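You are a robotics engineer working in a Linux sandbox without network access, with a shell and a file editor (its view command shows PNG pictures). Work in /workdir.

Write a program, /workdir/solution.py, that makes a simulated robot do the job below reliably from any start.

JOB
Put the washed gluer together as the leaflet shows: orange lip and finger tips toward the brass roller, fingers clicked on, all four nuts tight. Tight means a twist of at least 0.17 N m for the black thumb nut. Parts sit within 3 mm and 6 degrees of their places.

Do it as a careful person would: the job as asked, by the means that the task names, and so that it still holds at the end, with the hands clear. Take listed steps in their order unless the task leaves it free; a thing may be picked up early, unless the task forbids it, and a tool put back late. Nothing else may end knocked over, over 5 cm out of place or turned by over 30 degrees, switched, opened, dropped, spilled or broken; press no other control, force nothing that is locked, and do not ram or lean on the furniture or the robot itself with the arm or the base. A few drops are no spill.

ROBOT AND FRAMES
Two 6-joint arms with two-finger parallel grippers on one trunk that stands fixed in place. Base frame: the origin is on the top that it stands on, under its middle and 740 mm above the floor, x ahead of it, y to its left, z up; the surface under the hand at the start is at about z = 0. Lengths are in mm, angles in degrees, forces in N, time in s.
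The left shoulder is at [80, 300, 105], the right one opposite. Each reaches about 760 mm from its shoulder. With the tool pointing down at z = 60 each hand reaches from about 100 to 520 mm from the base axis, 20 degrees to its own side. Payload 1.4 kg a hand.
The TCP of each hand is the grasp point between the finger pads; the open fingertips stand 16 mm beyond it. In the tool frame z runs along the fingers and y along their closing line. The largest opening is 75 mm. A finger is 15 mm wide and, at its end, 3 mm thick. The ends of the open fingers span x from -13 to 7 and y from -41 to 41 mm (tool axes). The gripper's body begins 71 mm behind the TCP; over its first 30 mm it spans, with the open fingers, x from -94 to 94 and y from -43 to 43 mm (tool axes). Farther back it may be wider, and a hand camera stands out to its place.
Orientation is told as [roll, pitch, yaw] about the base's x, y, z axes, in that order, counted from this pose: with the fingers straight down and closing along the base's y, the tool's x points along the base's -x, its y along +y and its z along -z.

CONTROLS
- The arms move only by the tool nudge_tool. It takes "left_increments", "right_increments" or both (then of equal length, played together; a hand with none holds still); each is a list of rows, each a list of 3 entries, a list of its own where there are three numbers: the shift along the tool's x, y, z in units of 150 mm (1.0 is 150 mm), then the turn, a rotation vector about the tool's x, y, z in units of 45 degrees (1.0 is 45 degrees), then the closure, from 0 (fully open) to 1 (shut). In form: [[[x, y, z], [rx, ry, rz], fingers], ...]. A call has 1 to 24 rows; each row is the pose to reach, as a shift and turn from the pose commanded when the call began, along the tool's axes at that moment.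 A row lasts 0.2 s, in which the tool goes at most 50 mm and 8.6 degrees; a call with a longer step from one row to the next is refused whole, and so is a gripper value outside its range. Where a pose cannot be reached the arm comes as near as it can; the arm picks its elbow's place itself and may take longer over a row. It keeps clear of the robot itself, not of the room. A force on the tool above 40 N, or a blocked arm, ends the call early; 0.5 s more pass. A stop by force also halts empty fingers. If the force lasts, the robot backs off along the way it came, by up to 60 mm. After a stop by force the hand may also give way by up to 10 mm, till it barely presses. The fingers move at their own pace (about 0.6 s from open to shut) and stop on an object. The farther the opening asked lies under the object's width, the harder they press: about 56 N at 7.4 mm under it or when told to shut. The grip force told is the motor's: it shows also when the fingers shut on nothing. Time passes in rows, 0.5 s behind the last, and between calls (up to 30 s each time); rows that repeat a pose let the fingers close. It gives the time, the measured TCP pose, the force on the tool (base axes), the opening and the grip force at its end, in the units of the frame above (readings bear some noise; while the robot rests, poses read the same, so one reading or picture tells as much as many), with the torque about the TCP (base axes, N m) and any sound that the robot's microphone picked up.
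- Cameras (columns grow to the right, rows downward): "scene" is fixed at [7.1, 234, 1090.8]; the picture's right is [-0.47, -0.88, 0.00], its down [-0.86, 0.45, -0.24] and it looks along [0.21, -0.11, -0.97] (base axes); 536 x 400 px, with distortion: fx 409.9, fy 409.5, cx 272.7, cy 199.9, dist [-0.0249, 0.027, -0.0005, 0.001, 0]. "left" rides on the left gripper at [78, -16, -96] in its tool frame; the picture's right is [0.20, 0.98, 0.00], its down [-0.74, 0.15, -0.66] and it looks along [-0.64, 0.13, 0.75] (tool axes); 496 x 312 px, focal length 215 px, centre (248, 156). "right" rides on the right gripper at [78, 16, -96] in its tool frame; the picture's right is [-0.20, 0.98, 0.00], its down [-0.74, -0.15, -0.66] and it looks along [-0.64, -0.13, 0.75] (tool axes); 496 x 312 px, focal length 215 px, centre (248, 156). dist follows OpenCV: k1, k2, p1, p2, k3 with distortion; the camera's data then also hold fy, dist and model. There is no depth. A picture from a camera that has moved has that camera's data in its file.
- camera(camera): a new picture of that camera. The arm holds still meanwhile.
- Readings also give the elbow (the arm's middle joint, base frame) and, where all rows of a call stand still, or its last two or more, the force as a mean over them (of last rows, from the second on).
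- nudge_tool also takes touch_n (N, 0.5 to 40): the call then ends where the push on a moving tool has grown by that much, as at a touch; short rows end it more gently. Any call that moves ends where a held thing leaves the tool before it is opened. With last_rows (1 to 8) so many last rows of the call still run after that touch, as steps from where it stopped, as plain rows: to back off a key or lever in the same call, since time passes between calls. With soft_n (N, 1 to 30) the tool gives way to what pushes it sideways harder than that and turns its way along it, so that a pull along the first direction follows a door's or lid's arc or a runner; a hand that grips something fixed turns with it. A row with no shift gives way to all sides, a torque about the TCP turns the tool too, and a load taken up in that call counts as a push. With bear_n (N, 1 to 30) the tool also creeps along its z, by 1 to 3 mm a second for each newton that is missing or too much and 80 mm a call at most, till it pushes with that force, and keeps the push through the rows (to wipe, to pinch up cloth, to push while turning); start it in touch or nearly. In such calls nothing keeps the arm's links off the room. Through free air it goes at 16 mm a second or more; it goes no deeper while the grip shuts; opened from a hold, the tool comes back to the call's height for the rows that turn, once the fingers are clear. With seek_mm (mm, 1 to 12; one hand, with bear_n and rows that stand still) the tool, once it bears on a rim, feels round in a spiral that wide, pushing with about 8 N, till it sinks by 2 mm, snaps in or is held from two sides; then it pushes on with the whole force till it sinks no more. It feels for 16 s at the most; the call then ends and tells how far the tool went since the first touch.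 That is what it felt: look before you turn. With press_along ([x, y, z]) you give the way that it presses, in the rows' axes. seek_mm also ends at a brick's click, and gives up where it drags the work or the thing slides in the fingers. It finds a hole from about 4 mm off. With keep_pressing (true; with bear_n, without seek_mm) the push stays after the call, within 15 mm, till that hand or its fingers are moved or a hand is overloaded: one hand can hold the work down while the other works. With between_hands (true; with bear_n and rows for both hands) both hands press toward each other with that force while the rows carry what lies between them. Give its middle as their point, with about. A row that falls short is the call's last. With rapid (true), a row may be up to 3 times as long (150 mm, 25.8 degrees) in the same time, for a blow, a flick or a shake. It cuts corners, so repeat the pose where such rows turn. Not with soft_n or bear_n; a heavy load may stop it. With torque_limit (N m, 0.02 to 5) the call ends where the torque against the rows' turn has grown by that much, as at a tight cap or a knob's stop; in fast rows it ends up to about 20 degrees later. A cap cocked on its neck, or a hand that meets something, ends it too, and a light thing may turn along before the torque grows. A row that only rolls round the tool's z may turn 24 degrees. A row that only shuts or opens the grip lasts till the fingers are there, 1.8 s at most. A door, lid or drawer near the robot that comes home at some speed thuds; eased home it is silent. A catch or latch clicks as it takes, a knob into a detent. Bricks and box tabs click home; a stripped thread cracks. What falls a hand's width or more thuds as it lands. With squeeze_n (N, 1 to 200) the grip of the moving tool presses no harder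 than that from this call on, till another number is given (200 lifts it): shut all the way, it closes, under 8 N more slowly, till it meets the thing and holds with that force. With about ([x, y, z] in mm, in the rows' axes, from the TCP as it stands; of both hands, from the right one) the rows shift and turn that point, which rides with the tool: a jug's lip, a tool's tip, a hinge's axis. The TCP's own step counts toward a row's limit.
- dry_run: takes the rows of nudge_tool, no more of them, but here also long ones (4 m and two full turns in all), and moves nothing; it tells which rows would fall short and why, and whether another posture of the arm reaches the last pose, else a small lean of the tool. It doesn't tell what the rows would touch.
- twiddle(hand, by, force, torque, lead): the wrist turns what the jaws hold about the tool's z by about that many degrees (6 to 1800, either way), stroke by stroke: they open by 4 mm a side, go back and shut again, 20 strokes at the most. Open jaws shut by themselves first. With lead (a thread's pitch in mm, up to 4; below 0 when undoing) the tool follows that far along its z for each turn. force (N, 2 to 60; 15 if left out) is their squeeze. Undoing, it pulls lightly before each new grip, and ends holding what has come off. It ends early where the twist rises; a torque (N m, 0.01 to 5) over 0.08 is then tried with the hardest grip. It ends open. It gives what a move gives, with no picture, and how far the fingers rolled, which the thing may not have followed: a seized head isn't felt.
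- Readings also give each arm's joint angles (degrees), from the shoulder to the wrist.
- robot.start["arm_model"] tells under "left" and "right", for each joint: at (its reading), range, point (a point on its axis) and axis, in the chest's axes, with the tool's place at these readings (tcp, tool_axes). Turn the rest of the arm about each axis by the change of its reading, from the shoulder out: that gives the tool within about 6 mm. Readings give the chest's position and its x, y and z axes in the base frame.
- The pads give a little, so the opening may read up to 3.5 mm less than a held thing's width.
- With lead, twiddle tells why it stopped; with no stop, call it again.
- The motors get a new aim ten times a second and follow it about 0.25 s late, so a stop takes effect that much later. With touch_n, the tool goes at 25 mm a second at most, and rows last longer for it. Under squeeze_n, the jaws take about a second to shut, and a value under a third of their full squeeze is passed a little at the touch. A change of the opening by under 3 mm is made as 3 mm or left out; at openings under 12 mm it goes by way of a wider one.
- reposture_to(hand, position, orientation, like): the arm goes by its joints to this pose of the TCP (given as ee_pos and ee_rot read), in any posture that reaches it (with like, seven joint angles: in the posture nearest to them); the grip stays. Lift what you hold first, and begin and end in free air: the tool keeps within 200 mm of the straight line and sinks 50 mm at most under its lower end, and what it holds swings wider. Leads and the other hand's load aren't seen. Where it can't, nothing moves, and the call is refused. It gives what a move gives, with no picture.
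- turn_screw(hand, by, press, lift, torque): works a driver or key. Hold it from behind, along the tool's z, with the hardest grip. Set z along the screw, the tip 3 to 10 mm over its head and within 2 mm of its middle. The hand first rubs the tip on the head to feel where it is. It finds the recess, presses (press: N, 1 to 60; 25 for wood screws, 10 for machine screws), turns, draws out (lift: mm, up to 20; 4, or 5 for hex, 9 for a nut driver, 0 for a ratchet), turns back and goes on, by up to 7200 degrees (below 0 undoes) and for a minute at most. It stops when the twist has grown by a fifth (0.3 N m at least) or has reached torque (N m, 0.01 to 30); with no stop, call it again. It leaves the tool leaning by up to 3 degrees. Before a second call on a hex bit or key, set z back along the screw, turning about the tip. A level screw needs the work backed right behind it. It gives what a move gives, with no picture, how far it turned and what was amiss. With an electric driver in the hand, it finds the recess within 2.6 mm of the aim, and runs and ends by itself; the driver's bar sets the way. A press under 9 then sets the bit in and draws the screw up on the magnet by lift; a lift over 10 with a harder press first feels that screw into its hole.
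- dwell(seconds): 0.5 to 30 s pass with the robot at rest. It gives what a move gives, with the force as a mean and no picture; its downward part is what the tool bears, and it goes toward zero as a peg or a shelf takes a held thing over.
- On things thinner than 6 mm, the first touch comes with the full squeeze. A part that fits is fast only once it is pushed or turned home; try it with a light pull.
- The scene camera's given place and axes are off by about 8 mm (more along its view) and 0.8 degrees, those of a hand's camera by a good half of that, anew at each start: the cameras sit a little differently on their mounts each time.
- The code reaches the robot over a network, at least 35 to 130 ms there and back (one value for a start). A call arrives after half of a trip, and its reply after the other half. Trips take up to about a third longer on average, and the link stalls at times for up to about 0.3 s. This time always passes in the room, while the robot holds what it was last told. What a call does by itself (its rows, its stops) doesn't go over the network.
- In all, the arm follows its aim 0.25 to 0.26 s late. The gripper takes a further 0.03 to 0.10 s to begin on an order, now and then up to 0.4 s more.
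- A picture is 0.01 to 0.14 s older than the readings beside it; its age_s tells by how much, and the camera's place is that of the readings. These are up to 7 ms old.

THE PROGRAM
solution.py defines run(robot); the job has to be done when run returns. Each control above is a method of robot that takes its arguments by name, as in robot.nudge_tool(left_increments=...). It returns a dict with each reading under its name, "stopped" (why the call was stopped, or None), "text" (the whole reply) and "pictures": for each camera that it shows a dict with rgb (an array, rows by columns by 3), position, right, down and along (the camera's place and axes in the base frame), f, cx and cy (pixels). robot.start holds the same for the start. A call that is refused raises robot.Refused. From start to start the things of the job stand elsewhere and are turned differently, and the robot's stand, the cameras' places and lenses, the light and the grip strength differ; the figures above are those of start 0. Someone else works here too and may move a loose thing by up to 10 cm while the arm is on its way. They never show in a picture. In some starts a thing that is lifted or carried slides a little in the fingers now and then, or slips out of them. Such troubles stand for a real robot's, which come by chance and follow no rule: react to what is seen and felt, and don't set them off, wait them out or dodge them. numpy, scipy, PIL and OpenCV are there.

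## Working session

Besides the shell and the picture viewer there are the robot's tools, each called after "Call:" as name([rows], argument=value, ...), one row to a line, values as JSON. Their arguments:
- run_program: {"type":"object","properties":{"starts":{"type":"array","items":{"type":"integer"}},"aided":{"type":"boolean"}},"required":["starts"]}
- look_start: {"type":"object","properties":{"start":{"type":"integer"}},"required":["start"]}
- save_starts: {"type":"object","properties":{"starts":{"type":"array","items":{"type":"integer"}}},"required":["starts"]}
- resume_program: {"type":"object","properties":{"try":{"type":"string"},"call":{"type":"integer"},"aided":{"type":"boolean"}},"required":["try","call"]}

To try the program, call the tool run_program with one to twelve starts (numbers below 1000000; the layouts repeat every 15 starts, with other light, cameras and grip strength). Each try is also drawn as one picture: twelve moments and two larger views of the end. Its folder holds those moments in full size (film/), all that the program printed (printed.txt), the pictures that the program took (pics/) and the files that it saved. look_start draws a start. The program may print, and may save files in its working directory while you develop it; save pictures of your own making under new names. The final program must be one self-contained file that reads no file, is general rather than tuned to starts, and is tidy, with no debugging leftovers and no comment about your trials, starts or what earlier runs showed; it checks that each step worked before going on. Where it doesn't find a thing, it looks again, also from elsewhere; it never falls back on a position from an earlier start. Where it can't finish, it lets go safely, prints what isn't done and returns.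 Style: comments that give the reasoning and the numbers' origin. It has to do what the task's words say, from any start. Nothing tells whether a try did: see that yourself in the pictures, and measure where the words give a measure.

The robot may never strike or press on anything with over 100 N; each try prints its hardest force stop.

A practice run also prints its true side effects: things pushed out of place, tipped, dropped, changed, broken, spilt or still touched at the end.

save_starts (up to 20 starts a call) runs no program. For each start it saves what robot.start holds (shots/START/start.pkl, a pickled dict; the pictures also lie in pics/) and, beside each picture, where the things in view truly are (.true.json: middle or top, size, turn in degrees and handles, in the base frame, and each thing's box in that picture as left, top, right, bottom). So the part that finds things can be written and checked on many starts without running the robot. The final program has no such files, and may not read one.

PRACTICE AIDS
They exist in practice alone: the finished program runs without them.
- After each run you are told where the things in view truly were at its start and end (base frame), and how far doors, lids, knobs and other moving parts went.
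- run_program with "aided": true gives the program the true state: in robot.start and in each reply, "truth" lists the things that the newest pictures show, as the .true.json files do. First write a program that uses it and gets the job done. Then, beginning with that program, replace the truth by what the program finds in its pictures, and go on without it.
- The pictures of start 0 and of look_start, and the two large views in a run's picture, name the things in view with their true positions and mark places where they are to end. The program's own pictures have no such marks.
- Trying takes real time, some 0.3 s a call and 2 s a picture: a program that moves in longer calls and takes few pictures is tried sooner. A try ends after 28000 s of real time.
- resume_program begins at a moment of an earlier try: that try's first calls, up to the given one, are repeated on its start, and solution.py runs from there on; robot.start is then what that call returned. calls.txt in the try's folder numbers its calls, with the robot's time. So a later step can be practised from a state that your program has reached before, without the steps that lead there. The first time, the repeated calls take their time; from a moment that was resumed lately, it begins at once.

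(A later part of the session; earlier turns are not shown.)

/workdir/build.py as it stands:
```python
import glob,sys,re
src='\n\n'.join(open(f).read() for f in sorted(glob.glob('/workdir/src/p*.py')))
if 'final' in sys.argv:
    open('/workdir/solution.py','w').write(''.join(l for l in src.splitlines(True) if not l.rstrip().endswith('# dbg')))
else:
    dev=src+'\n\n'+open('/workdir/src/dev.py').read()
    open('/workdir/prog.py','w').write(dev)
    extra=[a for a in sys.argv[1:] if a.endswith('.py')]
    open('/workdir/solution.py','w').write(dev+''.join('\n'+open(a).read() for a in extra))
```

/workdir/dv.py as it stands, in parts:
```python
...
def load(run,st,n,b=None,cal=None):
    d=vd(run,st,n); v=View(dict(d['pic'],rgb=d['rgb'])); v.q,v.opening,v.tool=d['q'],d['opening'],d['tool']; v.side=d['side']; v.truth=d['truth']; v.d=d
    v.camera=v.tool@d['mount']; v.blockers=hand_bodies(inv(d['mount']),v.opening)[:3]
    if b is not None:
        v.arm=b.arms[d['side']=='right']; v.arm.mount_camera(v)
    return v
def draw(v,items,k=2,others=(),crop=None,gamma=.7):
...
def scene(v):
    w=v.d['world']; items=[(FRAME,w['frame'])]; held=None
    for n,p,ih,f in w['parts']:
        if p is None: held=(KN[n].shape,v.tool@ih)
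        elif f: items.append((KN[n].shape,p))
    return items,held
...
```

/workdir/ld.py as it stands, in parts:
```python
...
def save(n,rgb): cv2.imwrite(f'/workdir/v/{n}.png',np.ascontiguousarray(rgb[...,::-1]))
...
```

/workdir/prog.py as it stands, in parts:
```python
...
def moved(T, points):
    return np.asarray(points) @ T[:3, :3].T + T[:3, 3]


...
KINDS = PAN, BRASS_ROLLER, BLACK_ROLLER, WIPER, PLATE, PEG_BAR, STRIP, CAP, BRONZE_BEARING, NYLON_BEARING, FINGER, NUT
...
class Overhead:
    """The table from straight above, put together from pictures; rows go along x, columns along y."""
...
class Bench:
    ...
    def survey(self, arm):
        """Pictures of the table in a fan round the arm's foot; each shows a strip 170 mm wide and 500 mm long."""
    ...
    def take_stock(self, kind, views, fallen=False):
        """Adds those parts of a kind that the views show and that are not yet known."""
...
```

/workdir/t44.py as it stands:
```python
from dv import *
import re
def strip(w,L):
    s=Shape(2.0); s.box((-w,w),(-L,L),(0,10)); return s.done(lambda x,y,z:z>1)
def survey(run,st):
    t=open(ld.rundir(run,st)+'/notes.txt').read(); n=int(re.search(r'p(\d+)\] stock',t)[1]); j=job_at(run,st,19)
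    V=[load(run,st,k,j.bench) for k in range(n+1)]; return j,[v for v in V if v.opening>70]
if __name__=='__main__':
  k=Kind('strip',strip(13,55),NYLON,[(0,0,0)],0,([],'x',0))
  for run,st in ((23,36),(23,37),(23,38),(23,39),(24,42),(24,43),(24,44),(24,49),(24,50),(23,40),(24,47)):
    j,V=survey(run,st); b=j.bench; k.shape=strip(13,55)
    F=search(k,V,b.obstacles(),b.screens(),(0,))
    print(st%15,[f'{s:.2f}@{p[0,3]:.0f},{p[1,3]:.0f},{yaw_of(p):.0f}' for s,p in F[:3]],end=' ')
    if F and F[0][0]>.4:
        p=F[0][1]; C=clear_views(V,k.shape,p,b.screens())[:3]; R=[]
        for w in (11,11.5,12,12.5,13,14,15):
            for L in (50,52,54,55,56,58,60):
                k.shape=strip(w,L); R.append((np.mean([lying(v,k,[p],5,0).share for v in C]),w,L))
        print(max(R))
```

```bash
cd /workdir && sed -n 500,590p runs/026_start53/notes.txt | cut -c1-170; echo ....; sed -n 300,325p runs/026_start54/notes.txt | cut -c1-170; echo ....; sed -n 548,585p runs/026_start57/notes.txt | cut -c1-170
```

```text
[736 p126]   sink -0.4,0.4,5.0 -0.4,0.4,4.6 -0.4,-0.1,4.1 -0.5,-0.2,3.6
[740 p126]   feel -2.1,0.9,4.6 0.7,-0.8,4.3 -1.7,1.7,4.8 0.3,-0.5,4.2
[743 p126]   sink 0.8,-0.4,4.6 0.4,-0.1,4.5 -0.1,0.4,3.9
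[750 p126]   push 25.00 False
[760 p126]    go 1 [ 0.16 -0.24  0.33] 0.88 [ 0.01 -0.23  0.52 -0.19 -0.05  0.03]
[761 p127]   held  88/79 [-0.6  -0.18  0.02  0.1   0.78 -0.12]
[761 p127]   frame 0.84 238 [-0.75  0.36 -1.1   0.16 -0.05  0.14]
[761 p127]   pegs 0.86 194 [ 0.03  0.22  0.25  0.05 -1.64  0.02]
[761 p127]   line up [ 0.56 -0.67 -1.23  0.12  1.53  0.05]
[762 p127]    go 0 [0.93 0.53 1.97] 0.79 [ 0.02 -0.23  0.53 -0.19 -0.04  0.01]
[763 p128]   held  85/79 [-0.61 -0.22  0.02  0.13  0.73 -0.06]
[763 p128]   frame 0.83 245 [-1.52 -0.13 -0.67  0.08 -0.1   0.28]
[763 p128]   pegs 0.87 193 [ 0.04  0.29  0.25  0.04 -1.7   0.  ]
[763 p128]   line up [ 0.17  0.87  2.08  0.32 -0.09 -0.23]
[768 p128]    go 4 [1.21 0.28 2.08] 0.97 [-0.05 -0.18  0.32 -0.05 -0.1  -0.03]
[772 p128]   sink 1.1,-0.1,6.0 0.9,0.2,4.3 0.8,0.2,3.8 1.0,0.3,3.7
[776 p128]   feel -1.5,0.1,4.6 4.1,-1.5,4.1 -2.5,1.3,4.5 -0.5,-1.1,4.1
[779 p128]   sink 0.3,0.1,4.2 0.6,-0.2,4.1 0.3,-0.0,3.3
[786 p128]   push 25.00 False
[799 p128]    go 4 [-0.64 -0.75 -2.46] 1.16 [-0.04 -0.21  0.39 -0.09 -0.08 -0.11]
[800 p129]   held  81/80 [-0.6  -0.25  0.02  0.03  0.86 -0.18]
[800 p129]   frame 0.85 248 [-1.14  0.28 -1.09  0.15 -0.15  0.16]
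[800 p129]   pegs 0.89 188 [ 0.01  0.23  0.24  0.03 -1.65  0.01]
[800 p129]   line up [-0.76 -1.29 -4.17 -0.33  2.13  0.25]
[801 p129]    go 0 [ 0.42 -0.29  0.27] 1.06 [-0.03 -0.18  0.32 -0.05 -0.07 -0.09]
[802 p130]   held  81/80 [-0.63 -0.22  0.03  0.21  0.82 -0.04]
[802 p130]   frame 0.82 244 [-0.96  0.6  -0.51  0.1  -0.1   0.2 ]
[802 p130]   pegs 0.89 195 [ 0.07  0.29  0.16  0.05 -1.67  0.01]
[802 p130]   line up [ 0.46 -0.61  0.97  0.15 -0.21 -0.15]
[807 p130]    go 4 [ 1.33  0.41 -0.06] 0.71 [ 0.02 -0.11  0.06  0.11 -0.05  0.01]
[811 p130]   sink -0.7,1.7,5.6 0.3,0.4,4.8 -0.1,0.3,4.0 0.0,0.3,3.8
[815 p130]   feel -0.8,0.8,4.9 2.3,-0.2,4.3 -1.5,1.4,4.7 0.1,-0.4,4.1
[818 p130]   sink 0.3,0.5,4.3 0.5,0.2,4.4 0.4,0.1,3.9
[825 p130]   push 25.00 False
[834 p130]    go 0 [-0.55  0.34  0.49] 0.74 [ 0.01 -0.12  0.1   0.08 -0.07 -0.01]
[835 p131]   held  75/74 [-0.63 -0.22  0.02  0.09  0.74 -0.12]
[835 p131]   frame 0.85 247 [-1.01  0.46 -0.81  0.14 -0.08  0.19]
[835 p131]   pegs 0.88 192 [ 0.07  0.34  0.17  0.05 -1.66  0.01]
[835 p131]   line up [-0.52 -0.44 -0.77 -0.09  1.65  0.23]
[836 p131]    go 0 [-0.4   0.23  1.42] 0.68 [ 0.   -0.11  0.09  0.06 -0.07 -0.02]
[837 p132]   held  84/81 [-0.66 -0.29  0.02  0.06  0.78 -0.16]
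[837 p132]   frame 0.87 246 [-1.29  0.23 -0.68  0.12 -0.1   0.18]
[837 p132]   pegs 0.88 191 [-0.01  0.28  0.17  0.05 -1.65 -0.  ]
[837 p132]   line up [-0.55  0.45  1.47  0.08 -0.06  0.  ]
[842 p132]    go 4 [-0.84 -1.31 -1.89] 0.62 [ 0.04 -0.13  0.25 -0.07 -0.03  0.02]
[845 p132]   sink 0.0,-0.7,4.5 -0.1,-1.0,3.5 -1.1,0.1,3.3
[852 p132]   push 25.00 False
[861 p132]    go 0 [-0.8  -0.06 -1.18] 0.63 [ 0.03 -0.11  0.2  -0.04 -0.04  0.  ]
[862 p133]   held  81/77 [-0.59 -0.26  0.03  0.09  0.81 -0.12]
[862 p133]   frame 0.87 239 [-0.56  1.02 -1.67  0.12 -0.15  0.1 ]
[862 p133]   pegs 0.86 194 [-0.01  0.26  0.25  0.07 -1.63 -0.01]
[862 p133]   line up [-0.1  -1.26 -3.25 -0.1   1.75  0.05]
[863 p133]    go 0 [-0.28 -0.63 -0.63] 0.68 [ 0.04 -0.11  0.21 -0.05 -0.04 -0.01]
[864 p134]   held  80/77 [-0.56 -0.3   0.02  0.15  0.73 -0.09]
[864 p134]   frame 0.85 247 [-1.22  0.11 -0.8   0.11 -0.12  0.13]
[864 p134]   pegs 0.88 189 [ 0.06  0.25  0.16  0.09 -1.65  0.  ]
[864 p134]   line up [-1.26  0.22 -0.01 -0.13  0.1  -0.15]
[868 p134]    go 3 [-0.18  0.2  -0.44] 0.50 [ 0.04 -0.12  0.19 -0.02 -0.06 -0.03]
[872 p134]   sink 0.2,0.3,4.7 -1.0,1.7,5.0 -0.4,0.8,3.6 -0.0,0.1,3.4
[879 p134]   push 25.00 False
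[888 p134]    go 0 [ 0.4  -0.32 -1.37] 0.59 [ 0.05 -0.13  0.22 -0.03 -0.06 -0.04]
[889 p135]   held  80/74 [-0.58 -0.2   0.03  0.2   0.86 -0.03]
[889 p135]   frame 0.84 238 [-0.85  0.61 -0.45  0.13 -0.05  0.17]
[889 p135]   pegs 0.86 194 [ 0.    0.26  0.22  0.06 -1.62 -0.01]
[889 p135]   line up [ 0.41 -1.08 -2.36 -0.08  2.   -0.04]
[891 p135]    go 1 [-0.45  0.54  0.43] 0.56 [ 0.02 -0.13  0.22 -0.04 -0.08 -0.07]
[892 p136]   held  80/83 [-0.59 -0.18  0.03 -0.01  0.8  -0.24]
[892 p136]   frame 0.84 243 [-0.81  0.52 -0.8   0.03 -0.07  0.12]
[892 p136]   pegs 0.87 189 [-0.03  0.19  0.18  0.08 -1.6  -0.  ]
[892 p136]   line up [-0.2   0.71  0.17 -0.13 -0.12  0.17]
[897 p136]    go 4 [0.32 0.76 0.59] 0.23 [ 0.13 -0.15  0.41 -0.18  0.   -0.03]
[901 p136]   sink 0.3,0.5,4.4 0.4,0.4,4.2 -0.8,1.0,3.6 0.4,-0.4,3.6
[905 p136]   feel -1.5,1.3,4.3 1.5,-1.0,4.0 -2.2,1.5,4.2 -0.2,-0.6,4.0
[908 p136]   sink 0.7,-0.3,4.4 -0.8,0.4,3.5 -0.7,0.2,3.2
[915 p136]   push 25.00 False
[923 p136] TROUBLE it does not go in
[928 p137]   held  80/79 [-0.53 -0.36 -0.    0.16  0.14 -0.06]
[932 p137]    go 3 [ 0.57  0.43 -1.04] 0.32 [-0.02 -0.01  0.04 -0.02 -0.06 -0.08]
[933 p137]   down [0.24 0.77 3.58]
[935 p137]   released [-0.4   0.67  0.6 ]
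[939 p138]   frame 0.75 603 [-0.87  0.93 -0.21  0.22 -0.05  0.1 ]
[939 p138] == brass finger ('right', (0, 0, 3), 0, 14) False rest  [180.   0.   0.   0.   0.  20.]
[943 p139]   lying 0.86 0.86 183 [-2.45  0.48 -0.06 -0.05 -0.04 -0.61]
[945 p139]    go 1 [ 0.34 -0.18 -0.55] -0.09 [ 0.01 -0.03  0.05 -0.08 -0.02  0.01]
[946 p140]   lying 0.71 0.71 182 [ 0.8  -0.25  0.07  0.02  0.   -0.08]
[947 p140]   at grasp [-0.93 -0.77  0.27]
[948 p140]   closed 13.00 [-0.53 -0.48  0.17] 58.10
[950 p140]    go 1 [ 0.76  0.39 -1.17] 1.34 [ 0.03 -0.01 -0.    0.08 -0.09 -0.06]
[950 p140]   lifted 1.34 13.00
[951 p141]   held  68/75 [-0.22  0.02  0.02  0.09 -0.15  0.09]
[956 p142]   held  79/89 [-0.02  0.06  0.05 -0.12  0.22 -0.1 ]
....
[393 p94]   feel -1.2,0.8,5.0 2.3,-1.2,0.1
[393 p94]   sink
[400 p94]   push 25.00 True
[409 p94]   released [-0.21  0.39  0.39]
[411 p95]   frame 0.88 221 [-0.77 -1.07 -0.85  0.14 -0.12  0.25]
[411 p95]   pegs 0.85 234 [ 0.26  0.11  0.24 -0.04 -1.47 -0.04]
[411 p95]   fitted 0.73 183 0.60
[411 p95] step 12 clock 716.00
[411 p95] == brass finger ('right', (0, 0, 3), 0, 21) True seat  [399.29  61.91  56.8    0.     0.     0.63]
[416 p96]   lying 0.89 0.89 183 [ 1.42 -0.95 -0.04 -0.03 -0.   -1.03]
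[418 p96]    go 1 [0.31 0.16 0.44] 0.02 [-0.02  0.   -0.   -0.02 -0.02 -0.01]
[419 p97]   lying 0.69 0.69 182 [ 0.33 -0.15  0.21  0.02 -0.04 -0.04]
[420 p97]   at grasp [-0.3   0.48  0.92]
[421 p97]   closed 13.00 [1.07 0.1  1.24] 57.90
[422 p97]    go 0 [-0.57  0.32 -0.86] 0.04 [-0.02 -0.01  0.02 -0.05 -0.03 -0.02]
[422 p97]   lifted 0.04 13.00
[423 p98]   held  66/72 [-0.11 -0.13  0.01  0.05 -0.85 -0.07]
[423 p98] TROUBLE it is out of reach
[427 p99]   held  66/74 [-0.11 -0.16  0.01  0.12 -0.92 -0.  ]
[429 p99]    go 1 [ 0.27 -0.52  0.23] -0.04 [ 0.   -0.03  0.04 -0.05 -0.03 -0.01]
[430 p99]   down [ 0.37 -0.06  2.84]
[432 p99]   released [-0.2 -0.4  0.6]
[433 p99] == brass finger ('right', (0, 0, 3), 0, 0) False rest  [160. -20.   0.   0.   0.   0.]
[437 p100]   lying 0.82 0.82 183 [-0.53 -0.31 -0.2  -0.04 -0.02  0.74]
[439 p100]    go 1 [0.27 0.51 0.03] -0.12 [-0.01 -0.01 -0.    0.01 -0.01 -0.02]
[440 p101]   lying 0.80 0.80 183 [-0.77 -0.49 -0.22  0.01  0.    0.14]
....
[754 p153]   down [-0.08 -0.92  2.32]
[756 p153]   released [-0.51 -0.22  0.29]
[757 p153] == red cap ('right', (0, 0, 1.5), 0, 14) True seat  [355.15 -24.93  89.8    0.     0.     1.47]
[762 p154]   lying 0.96 0.96 238 [ 1.21  0.75 -0.2  -0.1   0.08 -0.66]
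[764 p154]    go 1 [ 0.35 -0.53  0.19] 0.03 [-0.   -0.02  0.02 -0.03 -0.02  0.01]
[765 p155]   lying 0.74 0.74 238 [ 0.92 -1.11 -0.38  0.04  0.05  0.21]
[766 p155]   at grasp [-0.57 -0.17  1.34]
[767 p155]   closed 17.00 [ 1.36 -1.17  1.28] 50.10
[769 p155]    go 1 [-0.85 -0.33 -1.22] 0.29 [ 0.05 -0.07  0.04 -0.02 -0.01  0.09]
[769 p155]   lifted 0.29 17.00
[770 p156]   held  82/82 [ 0.1  -0.01  0.08  0.02  0.21 -0.26]
[774 p156]    go 1 [ 0.42 -0.05  0.31] 0.30 [ 0.07 -0.03 -0.03  0.02  0.03  0.1 ]
[775 p157]   held  79/80 [ 0.12 -0.02  0.09  0.08  0.16 -0.27]
[775 p157]   frame 0.63 200 [-0.24 -0.42  0.14 -0.01 -0.01  0.08]
[775 p157]   WIDE frame 0.36 264 [48.42 -7.84 -0.28  0.13 -0.05 -2.02]
[775 p157]   line up [ 0.16  0.35  0.37  0.1  -0.06  0.15]
[777 p157]    go 1 [-0.65 -0.9   1.73] 0.97 [ 0.06  0.01 -0.13  0.13 -0.03 -0.02]
[778 p158]   held  81/80 [ 0.16 -0.    0.1   0.04  0.11 -0.36]
[778 p158]   frame 0.64 167 [-0.02 -0.23 -0.38  0.1  -0.08  0.11]
[778 p158]   WIDE frame 0.34 322 [51.87 -7.26  0.44 -0.06  0.16 -6.2 ]
[778 p158]   line up [-0.63 -0.58  1.32  0.16 -0.13  0.08]
[783 p158]    go 4 [-0.45  0.24 -1.13] 0.33 [ 0.07 -0.02 -0.04  0.02 -0.04 -0.04]
[786 p158]   sink 0.5,-0.8,16.1 -0.0,0.2,6.2 -0.5,0.9,-0.3
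[788 p158]   released [ 0.01 -0.2   0.  ]
[790 p159]   frame 0.63 158 [ 0.21 -0.19 -1.25  0.2   0.02  0.12]
[790 p159]   WIDE frame 0.34 266 [53.45 -7.14 -1.97  0.36  0.11 -1.49]
[790 p159]   fitted 0.79 204 -0.90
[790 p159] step 5 clock 1414.80
[790 p159] == thumb nut ('left', (0, 0, 2), 315, 7) True seat  [378.52 155.73  99.8    0.     0.    46.47]
[796 p160]   lying 0.96 0.93 130 [-0.03 -0.34 -0.25 -0.02 -0.01 -0.05]
[797 p160]    go 0 [0.67 0.22 0.52] -0.14 [ 0.02 -0.02  0.01 -0.02  0.01  0.01]
[798 p161]   lying 0.85 0.72 130 [ 1.41 -0.21 -0.29  0.03  0.06 -0.02]
[799 p161]   at grasp [-0.8   0.87  1.19]
[800 p161]   closed 22.90 [-0.99  0.68  1.09] 50.20
[802 p161]    go 1 [-0.18 -0.08  0.38] -0.16 [ 0.03 -0.02  0.01 -0.04 -0.02 -0.01]
[802 p161]   lifted -0.16 22.90
[803 p162]   held  89/89 [ 0.43  0.14  0.06  0.05  0.63 -0.06]
[806 p162]    go 0 [-0.24  1.01  0.58] -0.25 [ 0.04 -0.04  0.02 -0.07 -0.03  0.  ]
```

```bash
cd /workdir && sed -n 365,378p runs/026_start53/notes.txt | cut -c1-170; echo ...; sed -n 590,640p runs/026_start53/notes.txt | cut -c1-170; cat > t58.py <<'E'
from dv import *
T=[]
for n in (126,130,136,144):
    v=load(26,53,n); items,held=scene(v)
    c=moved(v.tool,(0,0,20))
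    T.append(draw(v,[],k=6,crop=(c,130,110)))
    
save('a',tiles(T,2))
E
OMP_NUM_THREADS=1 python3 t58.py
```

```text
[486 p104]   lifted 0.05 13.00
[487 p105]   held  80/83 [-0.31 -0.3   0.02  0.25  0.53 -0.02]
[491 p106]   held  72/78 [-0.37 -0.24  0.03  0.22  0.94 -0.05]
[491 p106]   frame 0.84 258 [-0.16  1.34 -1.03  0.04 -0.04  0.09]
[494 p106]    go 0 [0.41 0.17 1.24] 0.11 [ 0.   -0.06  0.18 -0.1  -0.02 -0.02]
[495 p107]   held  78/76 [-0.48 -0.27  0.02  0.24  0.89  0.04]
[495 p107]   frame 0.83 250 [-0.14  0.91 -0.78  0.09 -0.06  0.07]
[495 p107]   pegs 0.85 205 [ 0.04  0.21  0.26  0.03 -1.51 -0.02]
[495 p107]   line up [ 1.54 -0.96  0.27 -0.02  1.52 -0.09]
[497 p107]    go 1 [-0.89 -0.64 -0.19] 0.50 [-0.05 -0.02  0.05 -0.04 -0.05  0.  ]
[498 p108]   held  75/83 [-0.36 -0.34  0.02  0.17  0.91 -0.08]
[498 p108]   frame 0.86 255 [-0.35  0.52 -0.59  0.13 -0.06  0.06]
[498 p108]   pegs 0.89 201 [ 0.09  0.3   0.23 -0.02 -1.58  0.  ]
[498 p108]   line up [-1.22 -0.48 -0.16  0.03  0.16 -0.04]
...
[956 p142]   held  79/89 [-0.02  0.06  0.05 -0.12  0.22 -0.1 ]
[959 p142]    go 2 [-0.06  0.8   1.45] 0.92 [ 0.04 -0.08  0.09 -0.01 -0.06 -0.06]
[960 p142]   down [0.68 0.53 2.3 ]
[962 p142]   released [ 0.01 -0.    0.03]
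[963 p142] == brass finger ('left', (0, 0, 3), 0, 7) True seat  [390.19  57.82  56.8    0.     0.    -0.51]
[970 p143]   lying 0.97 0.97 183 [-2.1  -1.85 -0.23 -0.   -0.02  0.24]
[971 p143]    go 0 [-0.05 -0.04 -0.58] 0.09 [-0.01 -0.01  0.02 -0.01 -0.01 -0.  ]
[972 p144]   lying 0.88 0.88 181 [ 0.22 -0.06 -0.02 -0.05  0.01 -0.19]
[973 p144]   at grasp [ 0.2  -0.13 -0.73]
[974 p144]   closed 13.00 [ 0.01 -0.12 -1.76] 57.50
[975 p144]    go 0 [ 0.04 -0.22 -0.48] 0.01 [-0.01 -0.03  0.03 -0.01 -0.    0.01]
[975 p144]   lifted 0.01 13.00
[976 p145]   held  94/94 [ 0.02 -0.    0.05 -0.21 -0.86 -0.24]
[979 p146]   held  94/98 [ 0.04 -0.08  0.05 -0.09 -0.65 -0.23]
[979 p146]   frame 0.97 246 [-0.26  0.67 -0.16  0.08 -0.09 -0.22]
[982 p146]    go 0 [ 0.33  0.09 -0.07] 0.00 [ 0.   -0.03  0.04 -0.01  0.   -0.  ]
[983 p147]   held  87/96 [ 0.16 -0.06  0.02  0.23 -0.51  0.11]
[983 p147]   frame 0.94 233 [-0.54  0.37 -0.38  0.04 -0.14 -0.18]
[983 p147]   pegs 0.93 210 [ 0.11  0.19  0.02  0.   -0.41 -0.03]
[983 p147]   line up [-0.2  -0.39 -0.59  0.01  0.73 -0.43]
[984 p147]    go 0 [-0.22 -0.37 -0.68] 0.09 [-0.01 -0.02  0.02  0.    0.   -0.02]
[985 p148]   held  97/98 [ 0.11 -0.02 -0.    0.17 -0.91  0.14]
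[985 p148]   frame 0.95 237 [-0.2  -0.25 -0.65  0.07 -0.14 -0.09]
[985 p148]   pegs 0.96 196 [ 0.16  0.23 -0.04  0.   -0.51 -0.05]
[985 p148]   line up [-0.24 -0.25 -1.25  0.14  0.21  0.09]
[990 p148]    go 4 [-1.16 -0.46 -0.57] 0.20 [ 0.02 -0.11  0.08 -0.14 -0.01 -0.07]
[994 p148]   sink 0.0,-0.7,3.4 -0.2,-0.8,1.2 -0.4,-1.4,1.5 0.4,-0.8,0.7
[1001 p148]   push 25.00 True
[1010 p148]   released [-0.18 -0.09 -0.33]
[1012 p149]   frame 0.95 243 [-0.2  -0.53 -0.8   0.02 -0.11 -0.11]
[1012 p149]   pegs 0.96 198 [ 0.27  0.11 -0.27 -0.04 -0.52 -0.08]
[1012 p149]   fitted 0.93 168 0.13
[1012 p149] step 11 clock 1787.50
[1012 p149] == brass finger ('right', (0, 0, 3), 0, 28) False rest  [180. -20.   0.   0.   0.  20.]
[1018 p150]   lying 0.83 0.83 183 [ 1.08  1.4  -0.02 -0.07 -0.03  0.56]
[1020 p150]    go 1 [-0.39  0.09 -1.55] 0.12 [ 0.02 -0.09  0.38 -0.27  0.06 -0.02]
[1021 p151]   lying 0.85 0.85 183 [ 1.28 -0.88  0.46 -0.   -0.01 -0.07]
[1022 p151]   at grasp [-2.43 -0.58  1.22]
[1023 p151]   closed 13.00 [-0.42 -1.17  1.16] 57.60
[1026 p151]    go 2 [ 0.74 -0.65  1.25] 0.69 [ 0.06 -0.14  0.34 -0.16  0.05 -0.06]
[1026 p151]   lifted 0.69 13.00
[1027 p152]   held  91/91 [ 0.33 -0.36 -0.02 -0.09  0.29 -0.33]
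[1032 p153]   held  80/82 [-0.01 -0.45 -0.03  0.02 -0.69 -0.18]
[1033 p153]    go 0 [ 0.26  0.23 -0.54] 0.62 [ 0.05 -0.15  0.32 -0.15  0.04 -0.06]
[1034 p153]   down [-0.82 -0.29  1.06]
[1036 p153]   released [ 0.07 -0.2   0.22]
[1037 p153] == brass finger ('left', (0, 0, 3), 0, 7) True seat  [390.57 101.32  56.8    0.     0.    -0.51]
[1044 p154]   lying 0.96 0.96 183 [-6.16 -2.17 -0.64  0.   -0.01  0.48]
[1047 p154]    go 2 [-0.25 -0.3   0.11] -0.05 [-0.04 -0.03  0.05 -0.01  0.   -0.03]
[1048 p155]   lying 0.94 0.94 181 [ 0.46  0.2  -0.   -0.04  0.07  0.46]
[1049 p155]   at grasp [-0.47  0.67 -0.34]
```

View /workdir/v/a.png

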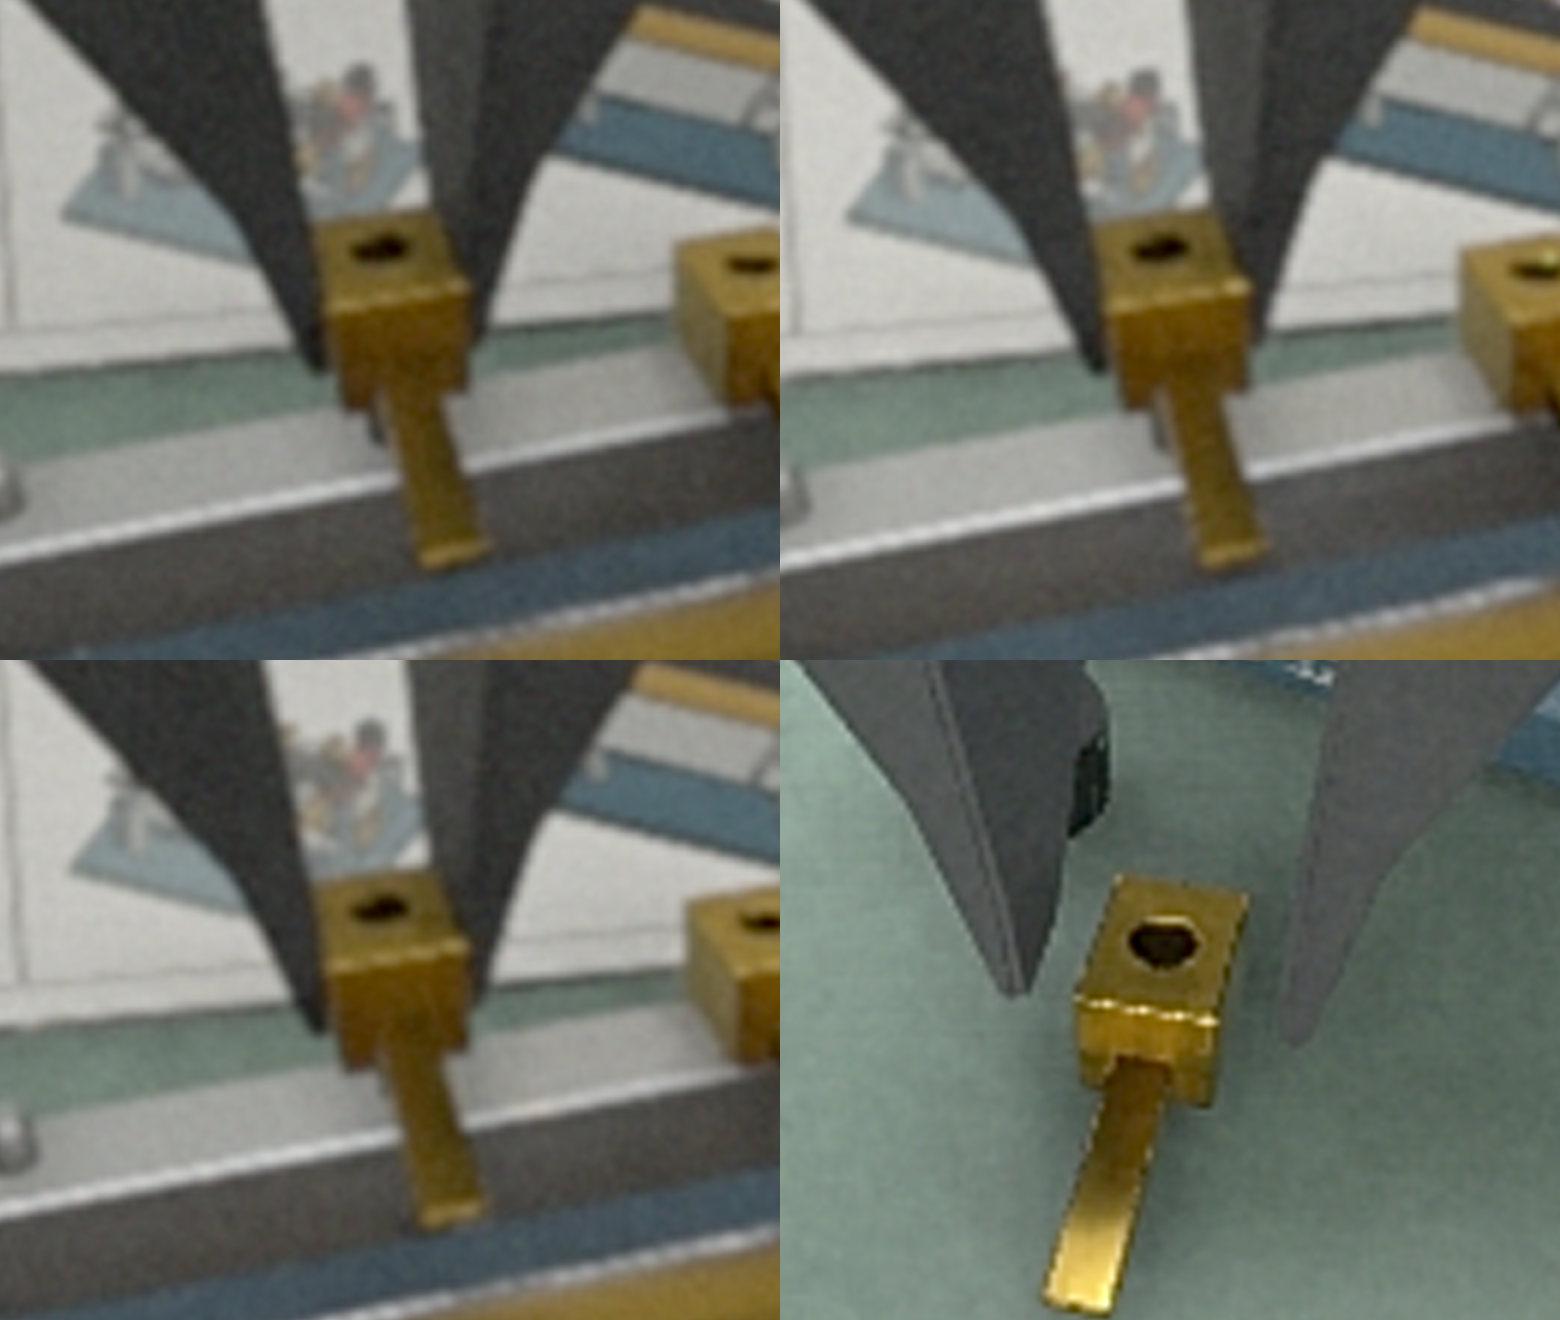

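```bash
cd /workdir && cat ed.py; grep -l CRASH runs/02[3-6]_start*/notes.txt; python3 build.py final; awk 'length>120 {print FILENAME": "FNR": "$0}' solution.py; python3 build.py; OMP_NUM_THREADS=1 OPENBLAS_NUM_THREADS=1 python3 - <<'E'
from dv import *
import prog
from t44 import survey
out={}
for st in (51,53,57):
    j,V=survey(26,st); b=j.bench; b.parts=[]; b.fixtures=b.fixtures[:3]; b.bare=Overhead(V,0)
    for k in KINDS: b.take_stock(k,V)
    out[st]=[(p.kind.name,p.pose) for p in b.parts]
pickle.dump(out,open('t57.pkl','wb'))
E
```

```text
def sub(p, old, new, n=1):
    p='/workdir/src/'+p; s=open(p).read(); assert s.count(old)>=1, (p, old); open(p,'w').write(s.replace(old,new,n))
def between(p, a, b, new):
    p='/workdir/src/'+p; s=open(p).read(); i=s.index(a); j=s.index(b,i) if b else len(s); open(p,'w').write(s[:i]+new+s[j:])
A,P,B,PL,H,N,J,V='p3_arm.py','p4_parts.py','p5_bench.py','p6_plans.py','p7_handling.py','p8_nuts.py','p9_job.py','p2_vision.py'
runs/025_start36/notes.txt
runs/025_start43/notes.txt
solution.py: 1017:         rolls, pitches = (np.degrees(np.arctan(np.arange(-24, 25, 6) / max(40, 2 * self.shape.half[k]))) for k in (1, 0))
solution.py: 1039:              Hold([(0, y, z) for y in (0, -45, 45) for z in (-1, -7)], "x", 56), 1.5, rests=(0, 10), aside=-5.0, least=0.65)
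solution.py: 1119:         return cv2.filter2D(values.astype(np.float32), -1, np.float32(mask / mask.sum()), borderType=cv2.BORDER_CONSTANT)
solution.py: 1155:             before = self.footprint([(margin, turn(yaw=yaw) @ shift(x=-14))], 0, -(len(inside) // 2) * self.CELL, inside.shape)
solution.py: 1183:     for pose in view.sweep(kind.shape, [swivelled(guess, yaw) for guess in guesses for yaw in yaws], grid(reach, 1.5), 4):
solution.py: 1283:         levels = sorted({tuple(min(len(z) - 1, int((z < level).sum())) for z in heights) for level in range(0, 420, 15)})
solution.py: 1604:         astray = [part for part in loose if part.seat is not None]  # what stands in the frame has to be dealt with first
solution.py: 1615:                     return self.toward(starts, [part.pose @ shift(z=10) for part in bench.parts if part.kind is STRIP], "rest")
solution.py: 1698:         """The grip that turns a nut on its stud the farthest at a time, and its yaws, clockwise in steps of 10 degrees."""
solution.py: 1773:                     other = lying(view, side, [spot @ pose for spot in spots for pose in poses], 12, min(90, side.unsure), others)
solution.py: 1774:                     if other.likeness > bar and (is_flat(other.pose) or clearance([(side.shape, other.pose)], others) < 4):
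solution.py: 1788:         fit = view.fit(part.shape, view.tool @ part.in_hand, sigmas((1, 0.3, 0.2), (0.5, 1, 0.5)), sight, expected=expected)
solution.py: 1817:         fits = [view.fit(part.shape, raised(target, z), sigmas((0.5, 0.5, 2), 0.7), others=others) for z in range(0, 25, 3)]
solution.py: 1894:         """Stands a toppled part on an edge and draws the fingers out along their length. A look has to show how it fell."""
solution.py: 1931:                 way = [shift(kind.aside + side * toward, end * toward, z) @ turn(*share * np.multiply(kind.tip, (-end, side)))
solution.py: 1943:         """Follows a tipped way; gives up where the low side has caught, since pressing would swing it in the fingers."""
solution.py: 1967:             arm.straight(shift(*along / norm(along) * reach) @ raised(target, height) @ inv(arm.held.in_hand), step=1, push=1.5)
solution.py: 2054:         """After trouble: finds out whether the hand still holds its part, and if so puts it down at one of the places."""
```

```bash
cd /workdir && grep -A12 CRASH runs/025_start36/notes.txt | cut -c1-160 | tail -8; grep -A14 CRASH runs/025_start43/notes.txt | cut -c1-160 | tail -8; grep -n "edge_maps\|oriented\|\.colour" src/*.py | cut -c1-170
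```

```text
  File "solution.py", line 2360, in run
    job.fill(PLATE, PLATE.seats[0])
    ~~~~~~~~^^^^^^^^^^^^^^^^^^^^^^^
  File "solution.py", line 2263, in fill
    raise Trouble(f"{kind.name}: {reason}")
<run_path>.Trouble: feed plate: the pose is out of reach

[330 p90] cpu 89.57 real 471.55 clock 555.40
  File "solution.py", line 2360, in run
    job.fill(PLATE, PLATE.seats[0])
    ~~~~~~~~^^^^^^^^^^^^^^^^^^^^^^^
  File "solution.py", line 2263, in fill
    raise Trouble(f"{kind.name}: {reason}")
<run_path>.Trouble: feed plate: there is no way to take it there

[992 p299] cpu 633.44 real 1610.14 clock 1578.80
src/p2_vision.py:45:        self.oriented = None
src/p2_vision.py:50:        self.colour = colour - (np.median(green, axis=0) if len(green) else 0)  # redder, bluer, brighter
src/p2_vision.py:153:    def edge_maps(self):
src/p2_vision.py:155:        if self.oriented is None:
src/p2_vision.py:160:            self.oriented = np.array([cv2.GaussianBlur(np.clip(slopes[k] - slopes[k - 4], 0, 8), (0, 0), 0.8)
src/p2_vision.py:162:            self.oriented[:, self.hand_mask()] = 1  # neither for nor against
src/p2_vision.py:163:        return self.oriented
src/p2_vision.py:173:        return np.where(inside, self.edge_maps()[direction_bins(normals), v * inside, u * inside], 1).mean(1)
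src/p2_vision.py:185:        maps = np.pad(self.edge_maps(), ((0, 0), (reach, reach), (reach, reach)), constant_values=1)
src/p4_parts.py:45:        self.name, self.shape, self.colour, self.entry, self.weight = name, shape, colour, entry, weight
src/p4_parts.py:179:            flat = cv2.warpPerspective(np.dstack([view.colour, weight]).astype(np.float32), warp, self.SIZE,
src/p4_parts.py:182:        self.colour, self.seen = total / weights[..., None], weights > 1e-6
src/p4_parts.py:183:        self.bare = painted(self.colour, BARE) * self.seen
src/p4_parts.py:215:        paint = painted(self.colour, kind.colour) * self.seen * (1 - self.footprint(taken))
src/p4_parts.py:228:        paper = painted(self.colour, PAPER) * self.seen
src/p4_parts.py:250:    paint = painted(view.colour, kind.colour)[mask]
src/p5_bench.py:299:    redder, bluer, _ = view.colour.transpose(2, 0, 1)
```

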